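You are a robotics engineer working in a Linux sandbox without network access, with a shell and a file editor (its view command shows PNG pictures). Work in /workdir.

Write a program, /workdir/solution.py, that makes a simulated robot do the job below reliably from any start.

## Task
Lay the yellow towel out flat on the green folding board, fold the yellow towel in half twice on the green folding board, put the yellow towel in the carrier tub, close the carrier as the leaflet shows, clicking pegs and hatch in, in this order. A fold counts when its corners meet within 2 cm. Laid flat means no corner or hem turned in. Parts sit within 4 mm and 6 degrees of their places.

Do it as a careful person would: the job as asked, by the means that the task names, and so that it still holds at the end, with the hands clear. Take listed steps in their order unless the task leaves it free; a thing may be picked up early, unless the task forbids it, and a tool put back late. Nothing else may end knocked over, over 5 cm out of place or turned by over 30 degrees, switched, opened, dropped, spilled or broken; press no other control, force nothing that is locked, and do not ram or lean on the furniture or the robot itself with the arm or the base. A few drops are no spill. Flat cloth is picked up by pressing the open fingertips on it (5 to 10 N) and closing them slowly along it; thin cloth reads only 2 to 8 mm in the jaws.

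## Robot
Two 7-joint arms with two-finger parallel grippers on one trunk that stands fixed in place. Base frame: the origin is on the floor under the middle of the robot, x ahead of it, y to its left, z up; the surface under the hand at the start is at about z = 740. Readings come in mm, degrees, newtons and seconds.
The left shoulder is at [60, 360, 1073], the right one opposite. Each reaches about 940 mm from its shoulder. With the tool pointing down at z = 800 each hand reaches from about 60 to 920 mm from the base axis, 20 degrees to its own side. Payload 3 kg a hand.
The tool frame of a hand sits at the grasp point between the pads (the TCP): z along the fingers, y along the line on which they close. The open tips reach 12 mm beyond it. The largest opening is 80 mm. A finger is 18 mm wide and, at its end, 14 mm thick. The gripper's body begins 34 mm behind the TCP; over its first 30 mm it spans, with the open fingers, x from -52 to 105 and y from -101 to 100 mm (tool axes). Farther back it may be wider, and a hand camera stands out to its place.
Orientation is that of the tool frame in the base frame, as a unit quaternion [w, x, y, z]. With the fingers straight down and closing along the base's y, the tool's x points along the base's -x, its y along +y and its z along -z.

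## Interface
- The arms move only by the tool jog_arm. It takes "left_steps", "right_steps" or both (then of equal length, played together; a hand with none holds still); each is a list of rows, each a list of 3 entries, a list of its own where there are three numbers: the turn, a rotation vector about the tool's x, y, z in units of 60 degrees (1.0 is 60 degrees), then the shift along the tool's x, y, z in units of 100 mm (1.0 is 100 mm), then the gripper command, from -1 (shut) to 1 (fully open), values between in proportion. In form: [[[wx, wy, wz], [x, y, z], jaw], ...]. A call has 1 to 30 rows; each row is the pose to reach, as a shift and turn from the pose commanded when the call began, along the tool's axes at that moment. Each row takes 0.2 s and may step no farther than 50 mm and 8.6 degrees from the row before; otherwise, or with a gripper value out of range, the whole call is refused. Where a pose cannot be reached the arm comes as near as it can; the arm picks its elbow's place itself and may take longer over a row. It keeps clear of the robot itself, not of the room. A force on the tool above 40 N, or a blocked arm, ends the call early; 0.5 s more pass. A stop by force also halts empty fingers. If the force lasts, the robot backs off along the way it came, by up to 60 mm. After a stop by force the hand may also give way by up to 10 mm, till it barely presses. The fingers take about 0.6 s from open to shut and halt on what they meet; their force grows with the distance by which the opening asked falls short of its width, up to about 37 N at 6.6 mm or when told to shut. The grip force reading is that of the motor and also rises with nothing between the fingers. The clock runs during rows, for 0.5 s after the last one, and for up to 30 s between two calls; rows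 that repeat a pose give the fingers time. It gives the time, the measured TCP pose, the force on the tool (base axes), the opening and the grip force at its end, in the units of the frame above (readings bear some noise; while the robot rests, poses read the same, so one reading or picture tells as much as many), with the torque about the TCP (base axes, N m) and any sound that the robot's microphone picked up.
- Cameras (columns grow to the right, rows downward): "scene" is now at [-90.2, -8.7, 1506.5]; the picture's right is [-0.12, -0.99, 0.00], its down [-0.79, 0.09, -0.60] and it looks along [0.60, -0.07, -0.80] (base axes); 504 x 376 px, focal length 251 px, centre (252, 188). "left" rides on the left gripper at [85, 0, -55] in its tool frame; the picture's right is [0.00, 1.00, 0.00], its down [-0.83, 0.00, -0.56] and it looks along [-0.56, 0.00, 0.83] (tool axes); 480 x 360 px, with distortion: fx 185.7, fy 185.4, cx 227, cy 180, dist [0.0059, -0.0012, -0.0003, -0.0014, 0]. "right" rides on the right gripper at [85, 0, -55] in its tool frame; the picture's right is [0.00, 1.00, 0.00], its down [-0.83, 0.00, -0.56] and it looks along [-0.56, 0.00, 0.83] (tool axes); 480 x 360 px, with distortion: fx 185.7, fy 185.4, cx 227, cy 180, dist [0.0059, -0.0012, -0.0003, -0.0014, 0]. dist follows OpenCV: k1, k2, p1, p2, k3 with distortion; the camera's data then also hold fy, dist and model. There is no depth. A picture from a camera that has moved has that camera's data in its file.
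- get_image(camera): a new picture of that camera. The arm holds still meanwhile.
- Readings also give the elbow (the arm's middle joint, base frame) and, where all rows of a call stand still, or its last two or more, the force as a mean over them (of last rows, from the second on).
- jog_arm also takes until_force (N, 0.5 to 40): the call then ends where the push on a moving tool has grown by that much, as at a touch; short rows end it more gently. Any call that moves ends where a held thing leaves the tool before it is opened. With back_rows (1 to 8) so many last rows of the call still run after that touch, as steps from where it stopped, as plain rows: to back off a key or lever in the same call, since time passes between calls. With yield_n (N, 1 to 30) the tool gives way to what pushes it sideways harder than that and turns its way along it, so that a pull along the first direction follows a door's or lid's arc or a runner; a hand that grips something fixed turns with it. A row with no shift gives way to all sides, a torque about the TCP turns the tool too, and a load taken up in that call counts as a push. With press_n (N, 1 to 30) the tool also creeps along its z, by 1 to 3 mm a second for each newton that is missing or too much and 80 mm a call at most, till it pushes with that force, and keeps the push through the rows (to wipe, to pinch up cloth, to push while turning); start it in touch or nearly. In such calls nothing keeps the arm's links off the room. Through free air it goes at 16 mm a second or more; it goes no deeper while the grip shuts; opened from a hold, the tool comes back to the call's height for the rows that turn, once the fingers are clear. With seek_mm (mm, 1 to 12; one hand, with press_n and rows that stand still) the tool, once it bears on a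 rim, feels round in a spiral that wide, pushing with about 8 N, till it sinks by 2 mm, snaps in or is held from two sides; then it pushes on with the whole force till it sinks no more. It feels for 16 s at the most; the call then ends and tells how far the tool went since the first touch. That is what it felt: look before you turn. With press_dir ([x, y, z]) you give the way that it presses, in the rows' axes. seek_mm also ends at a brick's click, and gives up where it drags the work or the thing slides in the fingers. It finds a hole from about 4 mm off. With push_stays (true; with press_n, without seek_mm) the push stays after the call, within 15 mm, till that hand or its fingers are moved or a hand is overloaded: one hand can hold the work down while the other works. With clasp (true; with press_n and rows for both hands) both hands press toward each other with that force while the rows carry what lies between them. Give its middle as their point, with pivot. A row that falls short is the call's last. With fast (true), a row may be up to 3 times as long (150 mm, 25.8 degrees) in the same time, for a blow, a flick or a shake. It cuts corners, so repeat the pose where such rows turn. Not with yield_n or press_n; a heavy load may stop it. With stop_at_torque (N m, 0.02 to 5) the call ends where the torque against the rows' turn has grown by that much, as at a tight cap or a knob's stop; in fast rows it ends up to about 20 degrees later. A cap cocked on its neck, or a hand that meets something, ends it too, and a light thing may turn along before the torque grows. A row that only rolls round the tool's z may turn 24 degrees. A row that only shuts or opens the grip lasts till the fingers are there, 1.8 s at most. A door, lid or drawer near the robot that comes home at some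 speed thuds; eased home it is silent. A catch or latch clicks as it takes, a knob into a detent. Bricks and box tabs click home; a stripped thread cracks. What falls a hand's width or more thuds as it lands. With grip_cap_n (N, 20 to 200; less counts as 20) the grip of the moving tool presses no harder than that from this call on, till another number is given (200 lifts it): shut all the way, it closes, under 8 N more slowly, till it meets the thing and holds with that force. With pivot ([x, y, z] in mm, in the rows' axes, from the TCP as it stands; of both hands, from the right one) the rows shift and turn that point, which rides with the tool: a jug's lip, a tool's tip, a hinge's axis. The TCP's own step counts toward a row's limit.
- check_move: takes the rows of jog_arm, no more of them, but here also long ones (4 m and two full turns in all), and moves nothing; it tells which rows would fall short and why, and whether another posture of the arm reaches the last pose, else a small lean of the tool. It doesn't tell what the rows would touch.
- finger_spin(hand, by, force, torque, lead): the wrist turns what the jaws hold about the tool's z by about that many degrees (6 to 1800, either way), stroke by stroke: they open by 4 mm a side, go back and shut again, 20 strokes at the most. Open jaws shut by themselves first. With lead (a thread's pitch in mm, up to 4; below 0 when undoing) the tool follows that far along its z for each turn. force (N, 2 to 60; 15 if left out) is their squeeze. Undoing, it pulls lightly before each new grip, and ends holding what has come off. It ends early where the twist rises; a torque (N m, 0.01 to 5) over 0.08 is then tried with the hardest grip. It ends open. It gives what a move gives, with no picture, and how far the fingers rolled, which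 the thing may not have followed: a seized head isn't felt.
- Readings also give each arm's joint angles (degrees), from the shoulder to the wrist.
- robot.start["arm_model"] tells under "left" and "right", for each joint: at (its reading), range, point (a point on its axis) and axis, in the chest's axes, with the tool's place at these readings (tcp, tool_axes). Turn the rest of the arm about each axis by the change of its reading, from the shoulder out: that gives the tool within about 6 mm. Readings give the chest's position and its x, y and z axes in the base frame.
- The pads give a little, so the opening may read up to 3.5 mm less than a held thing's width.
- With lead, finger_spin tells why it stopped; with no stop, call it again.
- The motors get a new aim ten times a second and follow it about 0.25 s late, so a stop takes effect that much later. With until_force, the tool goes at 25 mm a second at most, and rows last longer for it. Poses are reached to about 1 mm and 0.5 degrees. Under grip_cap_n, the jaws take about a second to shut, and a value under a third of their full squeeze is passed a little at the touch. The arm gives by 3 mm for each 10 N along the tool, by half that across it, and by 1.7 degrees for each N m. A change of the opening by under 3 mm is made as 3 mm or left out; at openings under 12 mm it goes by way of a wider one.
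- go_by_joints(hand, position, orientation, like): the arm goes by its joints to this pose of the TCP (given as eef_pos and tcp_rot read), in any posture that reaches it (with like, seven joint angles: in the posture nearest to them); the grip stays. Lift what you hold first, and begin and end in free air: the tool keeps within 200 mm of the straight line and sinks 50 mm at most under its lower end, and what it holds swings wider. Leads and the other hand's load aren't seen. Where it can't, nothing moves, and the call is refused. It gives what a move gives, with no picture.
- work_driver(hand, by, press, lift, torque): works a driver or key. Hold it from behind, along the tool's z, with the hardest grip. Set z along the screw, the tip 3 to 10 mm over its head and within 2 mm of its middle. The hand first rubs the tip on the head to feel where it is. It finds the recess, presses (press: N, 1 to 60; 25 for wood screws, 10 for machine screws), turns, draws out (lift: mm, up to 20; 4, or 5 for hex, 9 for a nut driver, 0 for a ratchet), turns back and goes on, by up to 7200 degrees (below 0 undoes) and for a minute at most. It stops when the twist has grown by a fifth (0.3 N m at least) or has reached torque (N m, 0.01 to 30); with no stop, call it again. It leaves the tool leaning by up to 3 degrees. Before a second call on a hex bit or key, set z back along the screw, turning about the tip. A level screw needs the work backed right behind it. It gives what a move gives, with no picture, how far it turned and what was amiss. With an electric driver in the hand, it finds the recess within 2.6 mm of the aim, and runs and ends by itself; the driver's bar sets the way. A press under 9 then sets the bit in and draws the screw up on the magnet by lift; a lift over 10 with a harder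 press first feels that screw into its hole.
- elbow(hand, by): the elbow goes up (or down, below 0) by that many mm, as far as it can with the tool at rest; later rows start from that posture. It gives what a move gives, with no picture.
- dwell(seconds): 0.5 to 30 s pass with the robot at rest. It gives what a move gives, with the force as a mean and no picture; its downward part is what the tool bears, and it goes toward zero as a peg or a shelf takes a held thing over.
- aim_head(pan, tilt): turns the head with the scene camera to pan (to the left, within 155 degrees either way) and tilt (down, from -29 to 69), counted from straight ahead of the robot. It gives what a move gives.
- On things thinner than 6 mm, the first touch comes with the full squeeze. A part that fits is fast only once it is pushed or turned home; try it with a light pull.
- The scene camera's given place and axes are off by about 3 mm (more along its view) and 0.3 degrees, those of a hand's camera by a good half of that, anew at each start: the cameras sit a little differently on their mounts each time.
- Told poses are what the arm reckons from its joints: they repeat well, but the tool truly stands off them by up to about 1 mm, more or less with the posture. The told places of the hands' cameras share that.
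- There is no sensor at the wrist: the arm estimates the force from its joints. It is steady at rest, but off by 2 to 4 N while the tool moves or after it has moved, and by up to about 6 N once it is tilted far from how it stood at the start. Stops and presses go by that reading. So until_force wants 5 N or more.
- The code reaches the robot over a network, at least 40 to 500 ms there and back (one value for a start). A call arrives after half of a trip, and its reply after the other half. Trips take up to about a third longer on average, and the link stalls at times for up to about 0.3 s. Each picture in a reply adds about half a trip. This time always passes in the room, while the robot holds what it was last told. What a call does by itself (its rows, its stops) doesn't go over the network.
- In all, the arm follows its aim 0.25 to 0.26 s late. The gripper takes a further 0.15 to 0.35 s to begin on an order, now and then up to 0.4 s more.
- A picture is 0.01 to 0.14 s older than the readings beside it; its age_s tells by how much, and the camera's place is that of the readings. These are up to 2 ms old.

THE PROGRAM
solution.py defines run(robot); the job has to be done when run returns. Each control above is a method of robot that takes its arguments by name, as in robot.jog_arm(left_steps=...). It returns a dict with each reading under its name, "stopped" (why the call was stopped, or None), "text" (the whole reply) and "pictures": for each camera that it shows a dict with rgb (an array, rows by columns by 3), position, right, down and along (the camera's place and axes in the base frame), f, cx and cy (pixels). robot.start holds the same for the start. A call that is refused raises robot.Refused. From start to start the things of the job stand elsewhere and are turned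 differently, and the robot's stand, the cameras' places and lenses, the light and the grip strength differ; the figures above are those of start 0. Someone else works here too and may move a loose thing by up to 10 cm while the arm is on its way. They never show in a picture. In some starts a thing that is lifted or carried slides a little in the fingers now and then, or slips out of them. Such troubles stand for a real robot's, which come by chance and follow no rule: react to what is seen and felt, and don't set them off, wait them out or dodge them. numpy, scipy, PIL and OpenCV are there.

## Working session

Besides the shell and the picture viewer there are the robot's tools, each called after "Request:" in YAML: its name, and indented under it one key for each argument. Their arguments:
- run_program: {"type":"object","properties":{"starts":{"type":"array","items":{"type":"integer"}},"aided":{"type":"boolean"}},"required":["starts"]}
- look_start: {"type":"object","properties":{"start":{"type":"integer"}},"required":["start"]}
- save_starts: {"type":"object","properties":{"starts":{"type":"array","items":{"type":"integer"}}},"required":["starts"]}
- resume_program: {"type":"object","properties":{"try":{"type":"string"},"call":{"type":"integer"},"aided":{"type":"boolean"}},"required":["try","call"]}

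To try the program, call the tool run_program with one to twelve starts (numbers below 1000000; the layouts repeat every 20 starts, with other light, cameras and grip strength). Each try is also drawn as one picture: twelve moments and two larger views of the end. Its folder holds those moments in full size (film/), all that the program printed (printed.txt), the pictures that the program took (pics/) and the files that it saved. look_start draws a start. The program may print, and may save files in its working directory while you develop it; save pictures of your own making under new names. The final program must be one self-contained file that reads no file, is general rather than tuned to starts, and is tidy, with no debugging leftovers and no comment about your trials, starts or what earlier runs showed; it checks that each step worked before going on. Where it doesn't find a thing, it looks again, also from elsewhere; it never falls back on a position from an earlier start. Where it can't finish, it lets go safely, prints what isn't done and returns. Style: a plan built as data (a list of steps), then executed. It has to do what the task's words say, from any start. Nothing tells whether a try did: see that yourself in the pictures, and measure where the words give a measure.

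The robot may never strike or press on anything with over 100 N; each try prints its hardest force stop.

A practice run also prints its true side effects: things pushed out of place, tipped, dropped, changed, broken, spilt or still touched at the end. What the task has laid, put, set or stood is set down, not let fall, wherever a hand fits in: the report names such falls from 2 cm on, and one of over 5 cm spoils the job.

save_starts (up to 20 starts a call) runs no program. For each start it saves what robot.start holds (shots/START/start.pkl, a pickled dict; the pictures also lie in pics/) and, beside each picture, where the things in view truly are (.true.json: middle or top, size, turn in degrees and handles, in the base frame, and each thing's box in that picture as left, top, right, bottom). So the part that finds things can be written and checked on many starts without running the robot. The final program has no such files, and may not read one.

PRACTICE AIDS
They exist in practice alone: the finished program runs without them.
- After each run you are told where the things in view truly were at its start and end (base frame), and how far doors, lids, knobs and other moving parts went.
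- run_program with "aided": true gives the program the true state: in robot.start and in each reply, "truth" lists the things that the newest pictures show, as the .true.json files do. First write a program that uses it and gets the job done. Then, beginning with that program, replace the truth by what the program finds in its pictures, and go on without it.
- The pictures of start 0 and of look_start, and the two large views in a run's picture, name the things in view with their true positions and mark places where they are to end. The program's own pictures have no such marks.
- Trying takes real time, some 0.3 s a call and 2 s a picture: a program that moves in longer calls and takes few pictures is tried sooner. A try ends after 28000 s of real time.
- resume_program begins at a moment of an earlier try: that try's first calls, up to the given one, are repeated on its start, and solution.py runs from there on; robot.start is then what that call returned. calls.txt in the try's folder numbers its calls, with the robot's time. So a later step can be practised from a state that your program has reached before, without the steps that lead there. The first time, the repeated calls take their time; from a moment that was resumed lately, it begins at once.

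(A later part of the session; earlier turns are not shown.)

View /workdir/v/a.png

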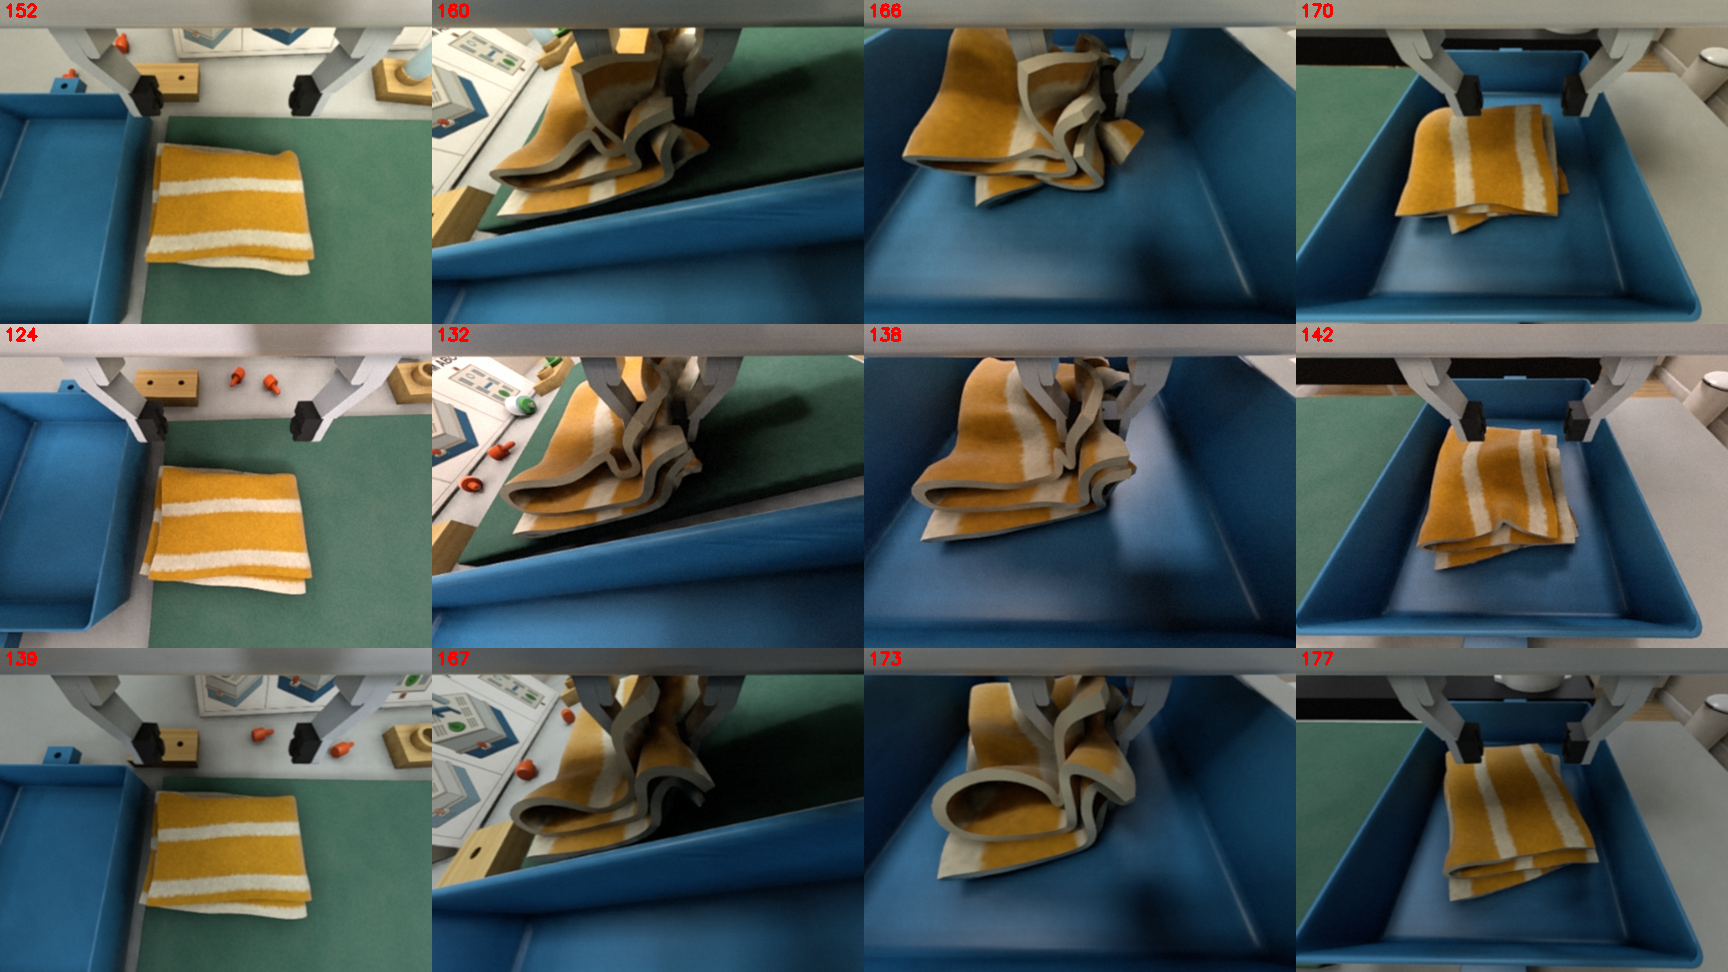

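```bash
cd /workdir/runs; for r in 04[4-9]_* 05* 06*; do [ -f $r/log.txt ] || continue; grep -q STOW $r/log.txt || continue; s=$(sed -n '/== put the towel/,/STOW/p' $r/log.txt | grep -B1 -E 'passed its limit|held thing' | grep -oE 'op [0-9.]+|row [0-9]+|limit|held' | tr '\n' ' '); z=$(sed -n '/== put the towel/,/STOW/p' $r/log.txt | grep press_n | head -1 | grep -oE ',7[0-9.]+\]'); g0=$(sed -n '/== put the towel/,/STOW/p' $r/log.txt | grep TRUE4 | head -1 | sed 's/.*\] TL/TL/'); g1=$(sed -n '/== put the towel/,/== set the cover/p' $r/log.txt | grep TRUE4 | tail -1 | sed 's/.*\] TL/TL/'); echo "$r $z $(grep STOW $r/log.txt | head -1| sed 's/.*\] //') ${g0##*GAP} -> ${g1##*GAP} | $s"; done | sed 's/_start/:/' | awk '{printf "%-75s%s", $0, (NR%2?"":"\n")}'
```

```text
045:101 ,776.1] left 12.0  23.1 ->  29.7 |                                 045:103 ,776.8] left 11.6  12.7 ->  13.2 |                                 
045:104 ,776.8] left 13.1  12.6 ->  13.9 |                                 045:105 ,777.1] left 11.9  13.6 ->  12.0 |                                 
045:106 ,776.7] left 11.9  9.8 ->  12.0 |                                  045:110 ,776.9] left 13.0  13.6 ->  10.2 |                                 
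045:82 ,776.7] left 12.4  11.7 ->  18.7 |                                  045:88 ,777.2] left 10.4  12.8 ->  10.8 |                                  
045:92 ,776.9] left 12.6  12.4 ->  13.2 |                                  045:94 ,776.7] left 13.3  15.7 ->  19.1 |                                  
045:97 ,776.8] left 12.5  13.3 ->  21.4 |                                  045:98 ,775.6] left 11.8  14.2 ->  15.0 |                                  
049:100 ,776.5] left 13.8  10.0 ->  19.3 |                                 049:108 ,776.5] left 12.2  8.1 ->  16.0 |                                  
049:111 ,776.7] left 14.0  24.4 ->  25.8 |                                 049:113 ,776.7] left 12.5  13.9 ->  13.0 |                                 
049:115 ,776.9] right 12.8  15.3 ->  19.3 |                                049:116 ,776.7] left 12.9  11.2 ->  12.2 |                                 
049:117 ,776.3] left 11.8  10.0 ->  10.3 |                                 049:118 ,776.7] left 11.9  11.2 ->  8.2 | op 19.4 row 12 held              
049:119 ,777.2] left 12.4  13.3 ->  15.8 |                                 049:122 ,776.9] left 11.6  11.2 ->  18.1 | op 36.6 row 7 limit             
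049:127 ,776.6] left 12.5  14.4 ->  11.2 |                                 052:100 ,776.5] left 11.5  7.3 ->  41.1 |                                  
052:101 ,776.2] left 12.9  11.2 ->  13.0 |                                 052:103 ,776.6] left 12.0  16.8 ->  21.1 |                                 
052:105 ,777.2] left 11.0  19.7 ->  42.7 |                                 052:106 ,776.7] left 12.2  13.2 ->  24.8 |                                 
052:107 ,776.9] left 12.6  13.9 ->  19.2 |                                 052:109 ,776.9] right 11.9  28.7 ->  32.3 |                                
052:111 ,776.7] left 13.6  19.4 ->  25.7 |                                 052:122 ,777.2] left 11.3  10.8 ->  13.3 |                                 
052:94 ,776.6] left 12.5  16.5 ->  22.0 |                                  052:97 ,776.6] left 13.3  29.1 ->  21.4 | op 19.8 row 12 held              
060:100 ,776.9] left 13.3  11.4 ->  15.5 |                                 060:101 ,776.5] left 12.6  14.9 ->  15.0 |                                 
060:103 ,777.] left 12.4  11.4 ->  15.8 |                                  060:105 ,777.2] left 11.8  18.4 ->  24.4 |                                 
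060:106 ,777.] left 11.9  9.0 ->  23.9 |                                   060:107 ,776.8] left 12.8  13.6 ->  14.3 |                                 
060:109 ,777.] right 12.2  15.1 ->  14.6 |                                 060:111 ,776.6] left 14.0  15.0 ->  19.0 |                                 
060:115 ,776.7] right 12.2  9.1 ->  12.4 |                                 060:122 ,777.] left 11.0  9.1 ->  14.8 |                                   
060:94 ,776.9] left 13.3  14.1 ->  17.1 |                                  060:97 ,776.8] left 13.3  14.3 ->  14.6 |                                  
061:123 ,776.7] left 12.4  10.4 ->  28.8 | op 47.5 row 4 limit             061:124 ,777.] left 11.8  12.6 ->  30.2 | op 42.6 row 5 limit              
061:125 ,776.1] left 12.5  15.1 ->  17.7 |                                 061:126 ,777.] left 13.3  10.8 ->  15.8 | op 33.9 row 11 limit             
061:128 ,776.7] left 12.9  11.7 ->  10.0 |                                 061:129 ,777.2] right 11.5  13.5 ->  13.3 |                                
061:130 ,776.9] left 12.8  9.5 ->  10.6 |                                  061:133 ,776.6] left 14.1  11.4 ->  39.8 |                                 
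061:136 ,776.6] left 14.0  15.6 ->  15.3 |                                 061:138 ,777.1] left 13.1  24.7 ->  23.0 |                                 
061:139 ,777.] left 12.2  12.2 ->  17.0 |                                  061:152 ,776.6] left 11.8  17.0 ->  10.3 |                                 
```

```bash
cd /workdir/dev; cat t74.py; cat t51.py; sed -n 1,219p p2_camera.py | grep -nE "def |class "; cat sv.py | head -30
```

```text
import sys, glob, re, pickle, os; sys.path.insert(0,'/workdir/dev')
from t51 import *
def outlines(layers):
    f=f'/tmp/outl{layers}.pkl'
    if os.path.exists(f): return pickle.load(open(f,'rb'))
    out=[]
    for o in pickle.load(open('/tmp/folds.pkl','rb')):
        if o['layers']!=layers: continue
        R=FakeRobot(); H=Hands(R); E=Eyes(R,H)
        s=ds.shot(f"/workdir/runs/{o['run']}/shot{o['n']:03d}.pkl"); R.cur=s; H.reading=s['reading']; pic=E.take(s['cam'])
        b=o['base']; base=level(*b['centre'][:2],TABLE,wrap(b['yaw']+90,180))
        try: sh=Outline(pic,'board' if layers<5 else 'tub',base,(BOARD_TOP if layers<5 else TABLE+4)+LAYER*min(layers,4))
        except Trouble as e: print(o['run'],e); continue
        sh.points=sh.points.astype(np.float32); out.append((o,sh.__dict__))
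    pickle.dump(out,open(f,'wb')); return out
def shapes(layers):
    for o,d in outlines(layers):
        sh=Outline.__new__(Outline); sh.__dict__.update(d); yield o,sh
if __name__=='__main__':
    for o,sh in shapes(2):
        e=sh.end(1,WHITE_HEM,BOARD_TOP+9.5); out=sh.normals[1]
        c=sh.raised(e.corner,sh.centre[2]) if 0 else sh.eye+(e.corner-sh.eye)*(sh.centre[2]-sh.eye[2])/(e.corner[2]-sh.eye[2])
        d=(sh.points-c)@sh.ahead; u=(sh.points-c)@out
        prof=np.histogram(d[u>-30],np.arange(0,62,2))[0]/2-30
        j=np.array([prof[i+1:i+3].mean()-prof[i-2:i].mean() for i in range(3,27)])
        TB=o['C'][3]-o['C'][0]
        if j.max()>2.4 or abs(TB@sh.ahead)>9: print(o['run'].replace('_start',':'),o['n'],'true',round(TB@sh.ahead),round(TB@sh.left),'old',round(e.ahead),round(e.inside),'jump',round(j.max(),1),2*(j.argmax()+3)+1)
import sys, glob, re; sys.path.insert(0,'/workdir/dev')
import numpy as np, ds, pickle
import k
from k import *
class FakeRobot:
    def __init__(s): s.start=pickle.load(open('/workdir/shots/0/start.pkl','rb'))
    def get_image(s,camera): return {'pictures':{camera:s.cur['pic']}}
def replay(run):
    R=FakeRobot(); H=Hands(R); E=Eyes(R,H)
    for f in sorted(glob.glob(f'/workdir/runs/{run}/shot*.pkl')):
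        s=ds.shot(f); R.cur=s; H.reading=s['reading']
        yield int(f[-7:-4]), s, E.take(s['cam']), E
if __name__=='__main__':
    for run in sorted(glob.glob('/workdir/runs/'+sys.argv[1]+'*')):
        run=run.split('/')[-1]; out=[]; T={}
        for i,(n,s,pic,E) in enumerate(replay(run)):
            for t in s['truth'] or []:
                if 'centre' in t and 'block' in t['name']: T[t['name']]=t
            got=''
            for name in ['leaflet', 'peg-block', 'bottle-block', *list(HOMES)[1:],'board','tub','cover']:
                got+=name[0].upper() if E.find(pic,name) else '-'
            out.append(got)
            if i==2: break
        print(run,out,{k:np.round(v[:3,3]).astype(int).tolist() for k,v in E.things.items() if 'block' in k or k=='hatch'},[(k,t['centre']) for k,t in T.items()])
3:class Picture:
6:    def __init__(self, raw, white=None, hand=None, opening=OPEN):
20:    def project(self, points):
30:    def rays(self, pixels):
34:    def on_level(self, pixels, z):
38:    def sample(self, layer, points):
44:    def table_tint(self):
55:    def colour(self, name):
62:    def mix(self, *weights):
65:    def cover_up(self, points, grow):
74:    def mask_hand(self):
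84:    def place_by_pads(self):
106:    def patches(self, mask, z, lengths, widths):
122:def rectangle(half_x, half_y, z, pitch, middle=(0, 0), corner=0.0, outward=1):
132:def circle(x, radius, z, count, outward=1):
137:def fit_edges(picture, layer, edges, pose, reaches, free=(0, 1, 5), wall=0.0):
175:def fit_shape(picture, mask, profile, place, guesses, steps):
194:    def draw(numbers):
202:    def misfit(numbers):
205:    def descend(numbers, scale, rounds):
#!/usr/bin/env python3
"""sv.py cols scale run:shot ... -> v/a.png; hand pictures flipped"""
import sys, glob; sys.path.insert(0,'/workdir/dev')
import cv2, numpy as np, ds, vt
ims=[]
for a in sys.argv[3:]:
    r,ns=a.split(':')
    d=glob.glob(f'/workdir/runs/{r}')[0]; fs=sorted(glob.glob(d+'/shot*.pkl'))
    for n in ns.split(','):
        f=fs[int(n[1:])] if n[0]=='i' else f'{d}/shot{int(n):03d}.pkl'
        s=ds.shot(f); im=s['pic']['rgb']
        if s['cam']!='scene': im=im[::-1,::-1]
        im=cv2.resize(np.ascontiguousarray(im),None,fx=float(sys.argv[2]),fy=float(sys.argv[2]),interpolation=cv2.INTER_CUBIC)
        cv2.putText(im,f[-7:-4],(4,16),0,0.55,(255,0,0),2); ims.append(im)
vt.save('a',ims,int(sys.argv[1]))
```

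```bash
cd /workdir/dev; sed -n '/== click the near peg/,$p' ../runs/061_start133/log.txt | grep -vE 'picture' | cut -c1-175 | head -90
```

```text
== click the near peg in 206
#207 t478 go_ l [487.3,327.,1002.5] F [-1,-3,-2] op 79.6 g 0 J [6,5,-3,120,2,88,3]  
#209 t482 go_ l [647.6,-56.1,912.3] F [1,-2,-1] op 79.6 g 0 J [37,52,-7,61,15,83,28]  
#210 t483 jog l [647.9,-55.8,845.1] F [0,-1,-1] op 79.6 g 0 J [36,57,-6,62,15,77,27]  
PLAN peg near direct inf best 8.8 left [548.2,407.,876.] take z [0,0,-10] 0.1 put z [0,0,-10] 0.0 w 20.0 40.0
#212 t489 jog l [647.6,-55.7,912.8] F [2,-3,0] op 79.6 g 0 J [36,52,-6,61,14,82,28]  
#213 t491 go_ l [633.8,-54.2,903.7] F [0,-1,1] op 79.6 g 0 J [37,38,-1,88,1,54,-28]  
#214 t492 jog l [634.7,-54.8,818.8] F [-1,-1,0] op 79.6 g 0 J [37,46,-1,87,1,46,-27]  
CORR peg near [0.1,0.4,0.] 0.4 91.1
#216 t495 jog l [634.5,-54.,817.6] F [0,-1,0] op 39.6 g 0 J [36,47,-1,87,1,47,-27]  
#217 t497 jog l [633.6,-53.7,779.5] F [0,-1,-1] op 39.6 g 0 J [36,50,0,86,1,43,-27]  {'until_force': 12}
#218 t499 jog l [634.8,-54.4,754.2] F [-1,-1,1] op 39.6 g 0 J [36,54,-1,84,0,42,-27]  {'until_force': 10}
#219 t502 jog l [634.8,-54.4,754.3] F [-1,-1,1] op 18.5 g 36 J [36,54,-1,84,0,42,-27]  
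#220 t504 jog l [633.8,-53.5,798.2] F [0,-1,-1] op 18.5 g 37 J [36,48,0,87,0,45,-27]  
#221 t506 jog l [634.4,-51.9,899.7] F [0,-1,-1] op 18.5 g 36 J [37,38,-2,88,2,53,-28]  
#222 t508 go_ l [548.,407.6,919.3] F [1,-2,-1] op 18.5 g 36 J [-7,4,2,139,0,37,-95]  
#223 t512 jog l [548.3,406.5,880.2] F [0,0,0] op 18.5 g 36 J [-7,9,2,139,0,31,-95]  {'until_force': 7}
    | stopped in row 14 (left hand): the force on the tool changed by as much as was asked; the commanded pose now lies on the row's line, as far along as the tool got
#224 t514 jog l [548.2,406.5,880.2] F [0,0,-1] op 39.6 g 0 J [-7,9,2,139,0,31,-95]  
#225 t516 jog l [548.3,406.4,925.7] F [0,1,-1] op 39.6 g 0 J [-7,3,2,139,0,38,-95]  
#226 t517 jog l [548.4,406.4,925.6] F [-1,1,0] op 79.4 g 0 J [-7,3,2,139,0,38,-95]  
#227 t521 go_ l [561.,406.6,970.1] F [0,-1,-2] op 79.4 g 0 J [-2,9,-2,120,-1,68,-4]  
PLAN peg near direct 7.2 best 7.2 left home take z [0,-10,-1] 1.9 put z [1,0,-10] 5.3 w 20.0 40.0
#229 t528 go_ l [548.9,455.3,1046.9] F [2,-2,-3] op 79.4 g 0 J [-45,22,12,113,60,108,-139]  
#230 t529 jog l [549.5,455.8,910.9] F [1,-3,-3] op 79.4 g 0 J [-44,38,11,110,56,101,-149]  
#232 t532 jog l [549.1,455.6,1047.9] F [3,-3,-3] op 79.4 g 0 J [-46,22,12,113,60,108,-139]  
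#233 t536 go_ l [561.7,406.2,970.1] F [0,-1,-1] op 79.4 g 0 J [-5,9,0,120,-2,68,-4]  
AGAIN peg near [0.1,-0.2,0.]
#235 t541 go_ l [549.3,455.7,1046.8] F [2,-2,-2] op 79.4 g 0 J [-45,22,11,113,60,108,-140]  
#236 t542 jog l [548.6,455.1,911.2] F [2,-2,-2] op 79.4 g 0 J [-43,38,10,110,56,101,-149]  
#237 t544 jog l [548.8,455.4,911.5] F [3,-2,-2] op 39.6 g 0 J [-43,37,10,110,56,101,-150]  
#238 t546 jog l [548.8,430.,893.1] F [4,-1,-2] op 39.6 g 0 J [-41,39,11,112,57,98,-151]  {'until_force': 12}
#239 t548 jog l [550.1,414.,881.4] F [2,-2,-2] op 39.6 g 0 J [-40,39,12,113,58,96,-152]  {'until_force': 10}
#240 t551 jog l [549.8,414.1,881.2] F [3,-3,-2] op 18.7 g 35 J [-40,39,12,113,58,96,-152]  
#241 t553 jog l [549.6,413.2,926.] F [2,-3,-3] op 18.7 g 35 J [-41,33,12,116,59,98,-149]  
#242 t554 jog l [549.,413.1,993.5] F [2,-2,-4] op 18.7 g 35 J [-42,25,13,118,61,102,-144]  
#243 t556 go_ l [479.3,501.,913.9] F [1,-2,-2] op 18.7 g 35 J [-39,12,15,128,14,70,-122]  
#244 t559 go_ l [539.,563.6,982.2] F [-1,-1,2] op 18.7 g 35 J [-33,-1,14,137,-34,38,-97]  
#245 go_by_joints REFUSED it found no way there; nothing moved [-37,-27,27,157,-129,-26,-51]
#246 t561 go_ l [564.3,429.5,1046.6] F [-3,-1,2] op 18.7 g 35 J [-34,-14,20,147,-82,6,-74]  
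#247 go_by_joints REFUSED it found no way there; nothing moved [-37,-27,27,157,-129,-26,-51]
#248 t563 go_ l [503.9,349.2,1030.5] F [-3,0,2] op 18.7 g 34 J [-36,-21,23,152,-103,-10,-66]  
#249 t564 go_ l [398.3,313.1,993.1] F [0,1,0] op 18.7 g 34 J [-37,-27,27,156,-130,-26,-50]  
#250 t566 jog l [297.,328.4,856.5] F [-3,-1,0] op 18.7 g 34 J [-89,-9,89,157,-155,-22,-23]  
LINE peg near [5.3,1.1,-0.] 0.1 81.4
#252 t572 jog l [303.1,328.2,820.8] F [0,0,1] op 18.7 g 34 J [-120,-13,114,160,-134,-17,-49]  {'until_force': 7}
    | stopped in row 21 (left hand): the force on the tool changed by as much as was asked; the commanded pose now lies on the row's line, as far along as the tool got
LACK [0.4,-0.1,3.8] [0.1,0.4,0.8] [-7.,-3.,12.]
#253 t574 jog l [302.1,327.9,816.8] F [-7,-2,8] op 18.7 g 35 J [-123,-13,117,160,-132,-16,-52]  {'press_n': 11, 'press_dir': [-0.053947970605810504, 0.006103471224351533, 0.99
PUSH 11 {} [302.1,327.9,816.8]
#254 t577 jog l [302.2,327.8,814.6] F [-8,-1,15] op 18.7 g 34 J [-126,-13,119,160,-130,-15,-55]  {'press_n': 17, 'press_dir': [-0.05594957603662693, 0.0021662799737008818, 0.9
PUSH 17 {} [302.2,327.8,814.6]
LACK [-0.5,-0.5,-2.4]
#255 t579 jog l [302.3,327.9,814.6] F [-6,-2,17] op 18.7 g 36 J [-126,-13,119,160,-130,-15,-55]  {'press_n': 17, 'press_dir': [-0.055955627187640224, 0.00016786688156292067, 0
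PUSH 17 {} [302.3,327.9,814.6]
#256 t582 jog l [302.5,327.8,814.4] F [-6,1,23] op 18.7 g 34 J [-126,-13,119,160,-130,-15,-55]  {'press_n': 24, 'press_dir': [-0.053960177389086865, 0.0001618805321672606, 0.9
PUSH 24 {} [302.5,327.8,814.4]
LACK [-0.2,-0.5,-2.6]
#257 t584 jog l [302.7,327.8,814.3] F [0,0,0] op 39.6 g 0 J [-126,-13,119,161,-130,-15,-55]  
#258 t585 jog l [304.,328.4,854.8] F [0,0,0] op 39.6 g 0 J [-94,-12,91,157,-147,-23,-34]  
#259 t587 jog l [302.1,327.,859.5] F [0,-1,1] op 0.0 g 30 J [-89,-12,87,157,-148,-24,-32]  
#260 t590 jog l [302.8,327.5,834.4] F [0,0,1] op 0.0 g 30 J [-109,-13,105,159,-139,-19,-43]  {'until_force': 7}
    | stopped in row 11 (left hand): the force on the tool changed by as much as was asked; the commanded pose now lies on the row's line, as far along as the tool got
#261 t592 jog l [302.1,327.7,833.1] F [-2,-2,12] op 0.0 g 30 J [-110,-13,106,159,-138,-19,-44]  {'press_n': 14, 'press_dir': [-0.05595607448153202, -5.595607448153202e-05, 0.9
PUSH 14 {} [302.1,327.7,833.1]
#262 t595 jog l [302.3,327.7,832.7] F [-3,-1,22] op 0.0 g 30 J [-111,-13,106,159,-138,-19,-44]  {'press_n': 22, 'press_dir': [-0.05196276924245361, -0.0020506096866324632, 0.9
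PUSH 22 {} [302.3,327.7,832.7]
#263 t597 jog l [302.5,327.7,832.6] F [-4,-1,28] op 0.0 g 30 J [-111,-13,106,159,-138,-19,-44]  {'press_n': 30, 'press_dir': [-0.05196276924245361, -0.0020506096866324632, 0.9
PUSH 30 {} [302.5,327.7,832.6]
PROUD peg near 1.6
#264 t599 jog l [302.1,328.1,855.6] F [-2,-1,-2] op 0.0 g 30 J [-92,-12,89,158,-146,-23,-34]  
TROUBLE Trouble('the peg near does not click in') 
#265 t601 jog l [302.3,328.2,855.6] F [-2,-1,-2] op 40.0 g 0 J [-92,-12,89,158,-146,-23,-34]  
#266 t603 jog l [302.2,328.,919.6] F [1,0,-1] op 40.0 g 0 J [-40,-13,42,155,-164,-33,-12]  
    | left hand out of reach, approached as far as the arm can: row 6 (row 6: joint 5, 6 at its end (1 is at the shoulder); short by 6.0 mm and 0.0 degrees)
== click the near peg in 266
#267 t605 jog l [302.2,328.,919.6] F [1,0,-1] op 80.1 g 0 J [-40,-13,42,155,-164,-33,-12]  
#268 t606 jog l [302.2,328.,919.6] F [1,0,-1] op 80.1 g 0 J [-40,-13,42,155,-164,-33,-12]  
    | left hand out of reach, approached as far as the arm can: row 1 (row 1: joint 5, 6 at its end (1 is at the shoulder); short by 33.0 mm and 0.0 degrees)
#269 t609 go_ l [619.6,357.1,1031.] F [-3,0,4] op 80.1 g 0 J [-21,-4,23,137,-81,27,-5]  
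#270 t612 go_ l [493.3,328.1,1003.] F [1,-3,0] op 80.1 g 0 J [8,6,-5,119,2,89,2]  
#272 t616 go_ l [159.5,959.5,1080.2] F [0,-1,0] op 80.1 g 0 J [-73,10,-8,104,2,66,-2]  
#273 t620 go_ r [740.,-412.5,1009.1] F [0,0,-2] op 79.6 g 0 J [-12,30,9,86,0,69,33]  
#274 t623 go_ r [319.7,327.4,938.3] F [1,-1,0] op 79.6 g 0 J [51,49,22,68,-1,72,68]  
#275 t624 jog r [319.6,328.7,905.4] F [1,-1,-1] op 79.6 g 0 J [52,51,22,68,-1,70,67]  
PLAN peg near direct 10.1 best 10.1 left home take z [1,0,-10] 5.2 put z [1,0,-10] 5.0 w 20.0 40.0
#277 t627 jog r [320.4,328.1,938.8] F [2,-1,0] op 79.6 g 0 J [52,49,22,67,-1,73,67]  
#278 t630 go_ r [740.2,-412.9,1009.7] F [0,1,0] op 79.6 g 0 J [-12,30,8,85,1,70,33]  
#279 t634 go_ r [161.,-960.2,1079.9] F [-2,2,0] op 79.6 g 0 J [-74,10,-7,104,1,66,-2]  
#280 t636 go_ l [494.3,756.,1106.2] F [-3,-1,4] op 80.1 g 0 J [-62,-7,17,133,-70,17,-22]  
```

```bash
cd /workdir/dev; cat t33.py; python3 t33.py 061_start133 'peg,cover,tub' 190 300 | cut -c1-250; sed -n '/#280 /,$p' ../runs/061_start133/log.txt | grep -E '^(PLAN|LACK|LINE|CORR|TROUBLE|PROUD|AGAIN|==)|heard' | cut -c1-200; sed -n '/== set the cover/,/== click the near/p' ../runs/061_start133/log.txt | grep -E '^(PLAN|LACK|LINE|CORR|TROUBLE|PROUD|AGAIN|CHECK)'
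```

```text
import sys, glob; sys.path.insert(0,'/workdir/dev')
import numpy as np, ds
run, names = sys.argv[1], sys.argv[2].split(',')
lo, hi = (int(sys.argv[3]), int(sys.argv[4])) if len(sys.argv) > 3 else (0, 9999)
for f in sorted(glob.glob(f'/workdir/runs/{run}/shot*.pkl')):
    n = int(f[-7:-4])
    if not lo <= n <= hi: continue
    s = ds.shot(f); out = []
    for t in s['truth'] or []:
        if any(k in t['name'] for k in names) and ('centre' in t or 'top' in t):
            out.append(f"{t['name'].split()[-1]} {np.round(t.get('centre', t.get('top')), 1).tolist()} {t.get('yaw', t.get('turn'))}")
    h = s['cam'] if s['cam'] != 'scene' else 'left'
    print(n, s['cam'][0], s['reading'][h + '_eef_pos'], s['reading'][h + '_opening'], '|', '; '.join(out))
190 l [487.5, 328.0, 938.2] 80.1 | tub [448.0, 328.0, 744.0] -90.0; cover [435.0, -386.0, 795.0] 175.0; peg [638.0, -62.0, 750.0] -62.0; tub [448.0, 328.0, 771.0] -90.0; block [635.0, 213.0, 751.0] -90.0
192 l [437.2, -385.8, 906.8] 80.1 | tub [448.0, 328.0, 744.0] -90.0; cover [435.0, -386.0, 795.0] 175.0; peg [638.0, -62.0, 750.0] -62.0
206 l [487.4, 327.0, 1002.5] 79.6 | tub [448.0, 328.0, 744.0] -90.0; cover [449.0, 328.0, 848.0] -90.0; peg [638.0, -62.0, 750.0] -62.0; tub [448.0, 328.0, 771.0] -90.0; block [635.0, 213.0, 751.0] -90.0
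208 l [487.3, 327.0, 1002.5] 79.6 | tub [448.0, 328.0, 744.0] -90.0; cover [449.0, 328.0, 848.0] -90.0; peg [638.0, -62.0, 750.0] -62.0; tub [448.0, 328.0, 771.0] -90.0; block [635.0, 213.0, 751.0] -90.0
211 l [647.9, -55.8, 845.1] 79.6 | tub [448.0, 328.0, 744.0] -90.0; cover [449.0, 328.0, 848.0] -90.0; peg [665.0, 61.0, 750.0] -74.0; peg [638.0, -62.0, 750.0] -62.0; block [635.0, 213.0, 751.0] -90.0; tub [448.0, 328.0, 771.0] -90.0
215 l [634.7, -54.8, 818.8] 79.6 | tub [448.0, 328.0, 744.0] -90.0; cover [449.0, 328.0, 848.0] -90.0; peg [665.0, 61.0, 750.0] -74.0; peg [638.0, -62.0, 750.0] -62.0; block [635.0, 213.0, 751.0] -90.0; tub [448.0, 328.0, 771.0] -90.0
228 l [561.0, 406.6, 970.1] 79.4 | tub [448.0, 328.0, 744.0] -90.0; cover [449.0, 328.0, 848.0] -90.0; peg [665.0, 61.0, 750.0] -74.0; peg [550.0, 397.0, 876.0] 0.0; tub [448.0, 328.0, 771.0] -90.0; block [635.0, 213.0, 751.0] -90.0
231 l [549.5, 455.8, 910.9] 79.4 | tub [448.0, 328.0, 744.0] -90.0; cover [449.0, 328.0, 848.0] -90.0; peg [550.0, 397.0, 876.0] 0.0; tub [448.0, 328.0, 771.0] -90.0; block [635.0, 213.0, 751.0] -90.0
234 l [561.7, 406.2, 970.1] 79.4 | tub [448.0, 328.0, 744.0] -90.0; cover [449.0, 328.0, 848.0] -90.0; peg [665.0, 61.0, 750.0] -74.0; peg [550.0, 397.0, 876.0] 0.0; tub [448.0, 328.0, 771.0] -90.0; block [635.0, 213.0, 751.0] -90.0
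251 l [297.0, 328.4, 856.5] 18.7 | tub [453.0, 329.0, 744.0] -90.0; cover [454.0, 328.0, 848.0] -90.0; peg [310.0, 328.0, 851.0] -153.0; tub [453.0, 329.0, 771.0] -90.0; block [635.0, 213.0, 751.0] -90.0
271 l [493.3, 328.1, 1003.0] 80.1 | tub [460.0, 328.0, 744.0] -90.0; cover [460.0, 329.0, 848.0] -90.0; peg [314.0, 329.0, 812.0] -92.0; tub [460.0, 328.0, 771.0] -90.0; block [635.0, 213.0, 751.0] -90.0
276 r [319.6, 328.7, 905.4] 79.6 | tub [460.0, 328.0, 744.0] -90.0; cover [460.0, 329.0, 848.0] -90.0; peg [314.0, 329.0, 812.0] -92.0; tub [460.0, 328.0, 771.0] -90.0; block [635.0, 213.0, 751.0] -90.0
283 l [302.2, 329.9, 882.5] 80.1 | tub [460.0, 328.0, 744.0] -90.0; cover [460.0, 329.0, 848.0] -90.0; peg [314.0, 329.0, 812.0] -92.0; tub [460.0, 328.0, 771.0] -90.0; block [635.0, 213.0, 751.0] -90.0
288 l [499.1, 329.3, 1002.7] 80.1 | tub [460.0, 328.0, 744.0] -90.0; cover [460.0, 329.0, 848.0] -90.0; peg [314.0, 329.0, 812.0] -92.0; tub [460.0, 328.0, 771.0] -90.0; block [635.0, 213.0, 751.0] -90.0
293 r [321.4, 330.6, 904.5] 79.6 | tub [460.0, 328.0, 744.0] -90.0; cover [460.0, 329.0, 848.0] -90.0; peg [314.0, 329.0, 812.0] -92.0; tub [460.0, 328.0, 771.0] -90.0; block [635.0, 213.0, 751.0] -90.0
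300 l [303.1, 329.4, 882.3] 80.1 | tub [460.0, 328.0, 744.0] -90.0; cover [460.0, 329.0, 848.0] -90.0; peg [314.0, 329.0, 812.0] -92.0; tub [460.0, 328.0, 771.0] -90.0; block [635.0, 213.0, 751.0] -90.0
TROUBLE Trouble('the left hand finds no way to [320. 330. 904.]') 
== click the near peg in 284
PLAN peg near direct 10.1 best 10.1 left home take z [1,0,-10] 5.2 put z [1,0,-10] 5.0 w 20.0 40.0
AGAIN peg near [-0.9,-0.4,0.]
LINE peg near [0.7,-0.3,0.] 0.0 84.3
LACK [-0.8,0.3,1.2] [-0.4,-0.9,1.6] [5.,-32.,18.]
LACK [-0.3,-0.2,0.1]
PROUD peg near 6.4
TROUBLE Trouble('the peg near does not click in') 
== click the near peg in 330
PLAN peg near direct 7.0 best 7.0 right home take z [1,0,-10] 4.0 put z [1,0,-10] 3.0 w 20.0 40.0
AGAIN peg near [-0.2,-0.1,0.]
LINE peg near [1.8,0.2,0.] 0.0 82.6
LACK [-1.9,0.2,39.5] [-2.5,1.3,1.2] [-17.,-28.,12.]
LACK [-2.1,0.6,-0.5]
LACK [-1.8,1.4,-0.8]
PROUD peg near 6.4
TROUBLE Trouble('the peg near does not click in') 
PLAN cover direct 1.4 best 1.4 left home take z [5,0,-9] 1.1 put z [0,5,-9] 0.4 w 14 40
PLAN cover direct 1.4 best 1.4 left home take z [5,0,-9] 1.1 put z [0,5,-9] 0.3 w 14 40
CORR cover [-1.,1.5,-0.] 0.1 97.8
LACK [0.8,0.2,1.1] [-1.5,-1.5,-0.7] [-13.,-24.,12.]
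CHECK cover [0.4,0.2,0.] 98.7 
```

```bash
cd /workdir/dev; sed -n '/== click the near peg/,$p' ../runs/061_start152/log.txt | grep -vE 'picture' | cut -c1-175 | head -75
```

```text
== click the near peg in 212
#213 t436 go_ l [635.4,378.8,1002.8] F [0,0,1] op 79.9 g 0 J [3,31,-6,82,2,101,-3]  
#215 t441 go_ l [820.5,80.8,912.4] F [-1,1,0] op 79.9 g 0 J [12,50,12,72,-8,42,-187]  
#216 t442 jog l [821.,80.9,845.1] F [0,1,0] op 79.9 g 0 J [12,57,11,70,-10,37,-186]  
PLAN peg near direct inf best 4.7 left [558.4,456.8,876.] take z [3,0,-10] 0.3 put z [0,0,-10] 0.1 w 35 53
#218 t449 jog l [821.,80.9,913.1] F [0,1,0] op 79.9 g 0 J [12,50,11,71,-7,42,-187]  
#219 t454 go_ l [830.6,82.7,905.9] F [0,1,1] op 79.9 g 0 J [28,53,-12,68,6,43,14]  
#220 t456 jog l [831.7,81.9,820.9] F [0,2,0] op 79.9 g 0 J [28,62,-11,65,6,36,14]  
CORR peg near [-1.2,0.2,0.] 0.5 87.2
#222 t457 jog l [829.2,82.4,820.] F [0,2,0] op 52.9 g 0 J [28,61,-11,66,6,36,15]  
#223 t459 jog l [829.7,82.4,782.1] F [0,0,0] op 52.9 g 0 J [28,66,-11,64,6,34,15]  {'until_force': 12}
#224 t461 jog l [829.6,82.5,755.8] F [0,0,0] op 52.9 g 0 J [27,70,-11,60,7,34,16]  {'until_force': 10}
#225 t463 jog l [829.6,82.1,755.8] F [0,0,-1] op 0.0 g 35 J [27,70,-10,60,7,34,16]  
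TROUBLE Trouble('the peg near is not in the jaws as it should be') 
#226 t466 jog l [829.6,82.1,755.8] F [0,1,-1] op 52.6 g 0 J [27,70,-10,60,7,34,16]  
#227 t467 jog l [828.6,81.5,800.2] F [1,2,-1] op 52.6 g 0 J [27,64,-10,65,6,35,16]  
#228 t468 jog l [828.7,81.8,830.9] F [0,0,-2] op 52.6 g 0 J [28,60,-11,67,6,37,16]  
== click the near peg in 228
#229 t470 jog l [828.8,81.8,831.] F [0,0,-2] op 79.4 g 0 J [28,60,-11,67,6,37,16]  
#230 t471 jog l [828.9,82.1,898.8] F [1,1,0] op 79.4 g 0 J [28,53,-11,68,5,42,15]  
#231 t473 go_ l [636.1,378.4,1002.5] F [0,0,0] op 79.4 g 0 J [2,31,-5,82,1,101,-3]  
#233 t479 go_ l [820.2,79.4,912.4] F [-1,1,0] op 79.4 g 0 J [12,50,11,71,-7,42,-187]  
#234 t480 jog l [820.5,79.,844.9] F [0,2,-1] op 79.4 g 0 J [12,57,11,70,-8,36,-187]  
#236 t482 jog l [820.2,79.1,913.] F [0,2,0] op 79.4 g 0 J [11,51,12,71,-8,42,-187]  
#237 t483 go_ l [791.2,9.6,912.6] F [1,1,0] op 79.4 g 0 J [25,50,0,71,2,42,-186]  
#238 t484 jog l [791.5,9.3,844.4] F [0,1,0] op 79.4 g 0 J [25,56,1,70,1,36,-185]  
PLAN peg near direct inf best 6.4 right [559.2,299.,876.] take z [2,5,-9] 1.0 put z [0,5,-9] 0.9 w 20.0 40.0
#240 t489 jog l [790.8,10.2,911.6] F [1,0,-1] op 79.4 g 0 J [24,50,2,72,0,42,-185]  
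#241 t492 go_ l [704.1,692.6,1006.8] F [0,0,1] op 79.4 g 0 J [-27,30,-1,88,0,54,-93]  
#242 t495 go_ l [159.7,960.1,1080.6] F [0,1,1] op 79.4 g 0 J [-74,10,-8,104,2,66,-2]  
#243 t498 go_ r [708.6,-696.3,995.8] F [1,1,0] op 79.8 g 0 J [-16,34,-18,85,31,58,52]  
#244 t501 go_ r [800.3,4.2,906.7] F [0,2,-1] op 79.8 g 0 J [43,58,-32,66,63,51,105]  
#245 t503 jog r [802.6,2.7,821.5] F [0,2,-1] op 79.8 g 0 J [40,66,-28,62,65,46,102]  
CORR peg near [0.5,0.2,0.] 0.8 86.0
#247 t504 jog r [802.3,4.7,821.6] F [0,2,-1] op 39.8 g 0 J [41,66,-28,63,66,45,102]  
#248 t506 jog r [801.3,2.9,782.1] F [0,2,0] op 39.8 g 0 J [39,70,-26,60,66,43,101]  {'until_force': 12}
#249 t508 jog r [801.1,4.,756.4] F [0,1,0] op 39.8 g 0 J [38,74,-25,57,66,42,101]  {'until_force': 10}
#250 t511 jog r [801.1,4.,756.4] F [-1,1,0] op 18.7 g 39 J [38,74,-25,57,66,42,101]  
#251 t513 jog r [802.,3.7,800.5] F [-1,3,-1] op 18.7 g 38 J [40,69,-28,61,67,46,102]  
#252 t514 jog r [802.,3.8,902.2] F [-2,2,0] op 18.7 g 39 J [42,58,-31,66,61,50,106]  
#253 t517 go_ r [560.1,298.6,922.] F [-1,2,-1] op 18.7 g 39 J [77,61,-46,67,74,56,107]  
#254 t521 jog r [557.9,299.6,882.6] F [0,2,-1] op 18.7 g 39 J [76,64,-43,66,75,53,105]  {'until_force': 7}
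#255 t523 jog r [557.9,299.5,882.5] F [0,2,0] op 39.7 g 0 J [76,64,-43,66,75,53,105]  
#256 t524 jog r [558.6,299.3,928.1] F [-2,2,-2] op 39.7 g 0 J [77,60,-45,67,72,55,107]  
#257 t525 jog r [557.8,300.2,961.] F [-1,2,-1] op 39.7 g 0 J [78,59,-48,67,72,58,109]  
#258 t528 go_ r [755.2,-556.8,998.4] F [1,1,0] op 39.7 g 0 J [0,34,-25,85,36,62,54]  
#259 t532 go_ r [160.5,-960.1,1079.6] F [2,0,-1] op 39.7 g 0 J [-73,10,-8,104,2,66,-2]  
#260 t535 go_ l [571.6,298.9,970.] F [-1,2,1] op 79.4 g 0 J [11,11,-5,118,3,69,5]  
PLAN peg near direct 3.1 best 3.1 left home take z [0,9,-3] 1.2 put z [3,0,-9] 1.8 w 20.0 40.0
   via [91.,39.,-74.,106.,0.,49.,96.]
#262 t542 go_ l [673.2,123.2,1067.2] F [1,1,0] op 79.4 g 0 J [91,39,-73,106,0,49,96]  
#263 t543 go_ l [558.2,251.7,923.1] F [2,0,2] op 79.4 g 0 J [98,79,-76,116,11,71,102]  
CORR peg near [0.7,0.,0.] 0.0 84.0
#265 t545 jog l [559.8,251.,923.1] F [1,0,2] op 39.5 g 0 J [97,79,-76,115,11,71,102]  
#266 t547 jog l [558.8,274.8,898.2] F [2,0,2] op 39.5 g 0 J [96,80,-74,118,12,67,102]  {'until_force': 12}
#267 t549 jog l [558.1,290.3,880.9] F [1,0,3] op 39.5 g 0 J [95,80,-72,120,13,63,103]  {'until_force': 10}
#268 t551 jog l [558.1,290.1,881.] F [1,1,3] op 18.7 g 39 J [95,80,-72,120,13,63,103]  
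#269 t553 jog l [558.3,291.2,925.8] F [1,1,2] op 18.7 g 39 J [97,78,-77,121,11,65,100]  
TROUBLE Trouble('the left hand finds no way to [445. 377. 859.]') 
#270 t559 jog l [558.8,290.5,966.2] F [1,1,1] op 18.7 g 39 J [98,76,-81,121,8,67,98]  
#271 t560 go_ l [558.7,290.4,920.6] F [1,0,2] op 18.7 g 39 J [97,79,-76,120,12,65,100]  
#272 t564 jog l [558.7,291.1,880.8] F [1,0,2] op 18.7 g 39 J [95,81,-72,119,13,64,103]  {'until_force': 7}
#273 t565 jog l [558.7,291.2,880.8] F [2,0,2] op 39.7 g 0 J [95,81,-72,119,13,64,103]  
#274 t567 jog l [558.7,263.,911.1] F [1,1,2] op 39.7 g 0 J [97,79,-75,117,12,69,102]  
== click the near peg in 274
#275 t568 jog l [558.7,263.3,910.9] F [1,1,2] op 79.7 g 0 J [97,79,-75,117,11,69,102]  
   via [75.,36.,-74.,100.,-13.,65.,83.]
#276 t571 go_ l [691.7,317.7,1121.8] F [1,0,1] op 79.7 g 0 J [75,36,-74,100,-14,65,84]  
#277 t574 go_ l [635.7,378.1,1003.5] F [0,1,1] op 79.7 g 0 J [2,31,-5,82,1,100,-3]  
#279 t576 go_ l [571.1,303.,970.9] F [0,2,2] op 79.7 g 0 J [8,10,-2,118,2,69,4]  
PLAN peg near direct 3.1 best 3.1 left home take z [0,9,-3] 1.3 put z [3,0,-9] 1.8 w 20.0 40.0
   via [75.,39.,-66.,104.,18.,94.,89.]
#281 t581 go_ l [549.5,276.,924.1] F [0,2,2] op 79.7 g 0 J [40,24,-32,111,10,81,48]  
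#282 t583 go_ l [544.9,215.9,983.7] F [0,1,0] op 79.7 g 0 J [76,40,-68,103,20,94,88]  
#283 t585 go_ l [558.,252.8,923.6] F [1,2,1] op 79.7 g 0 J [98,79,-76,116,11,70,102]  
```

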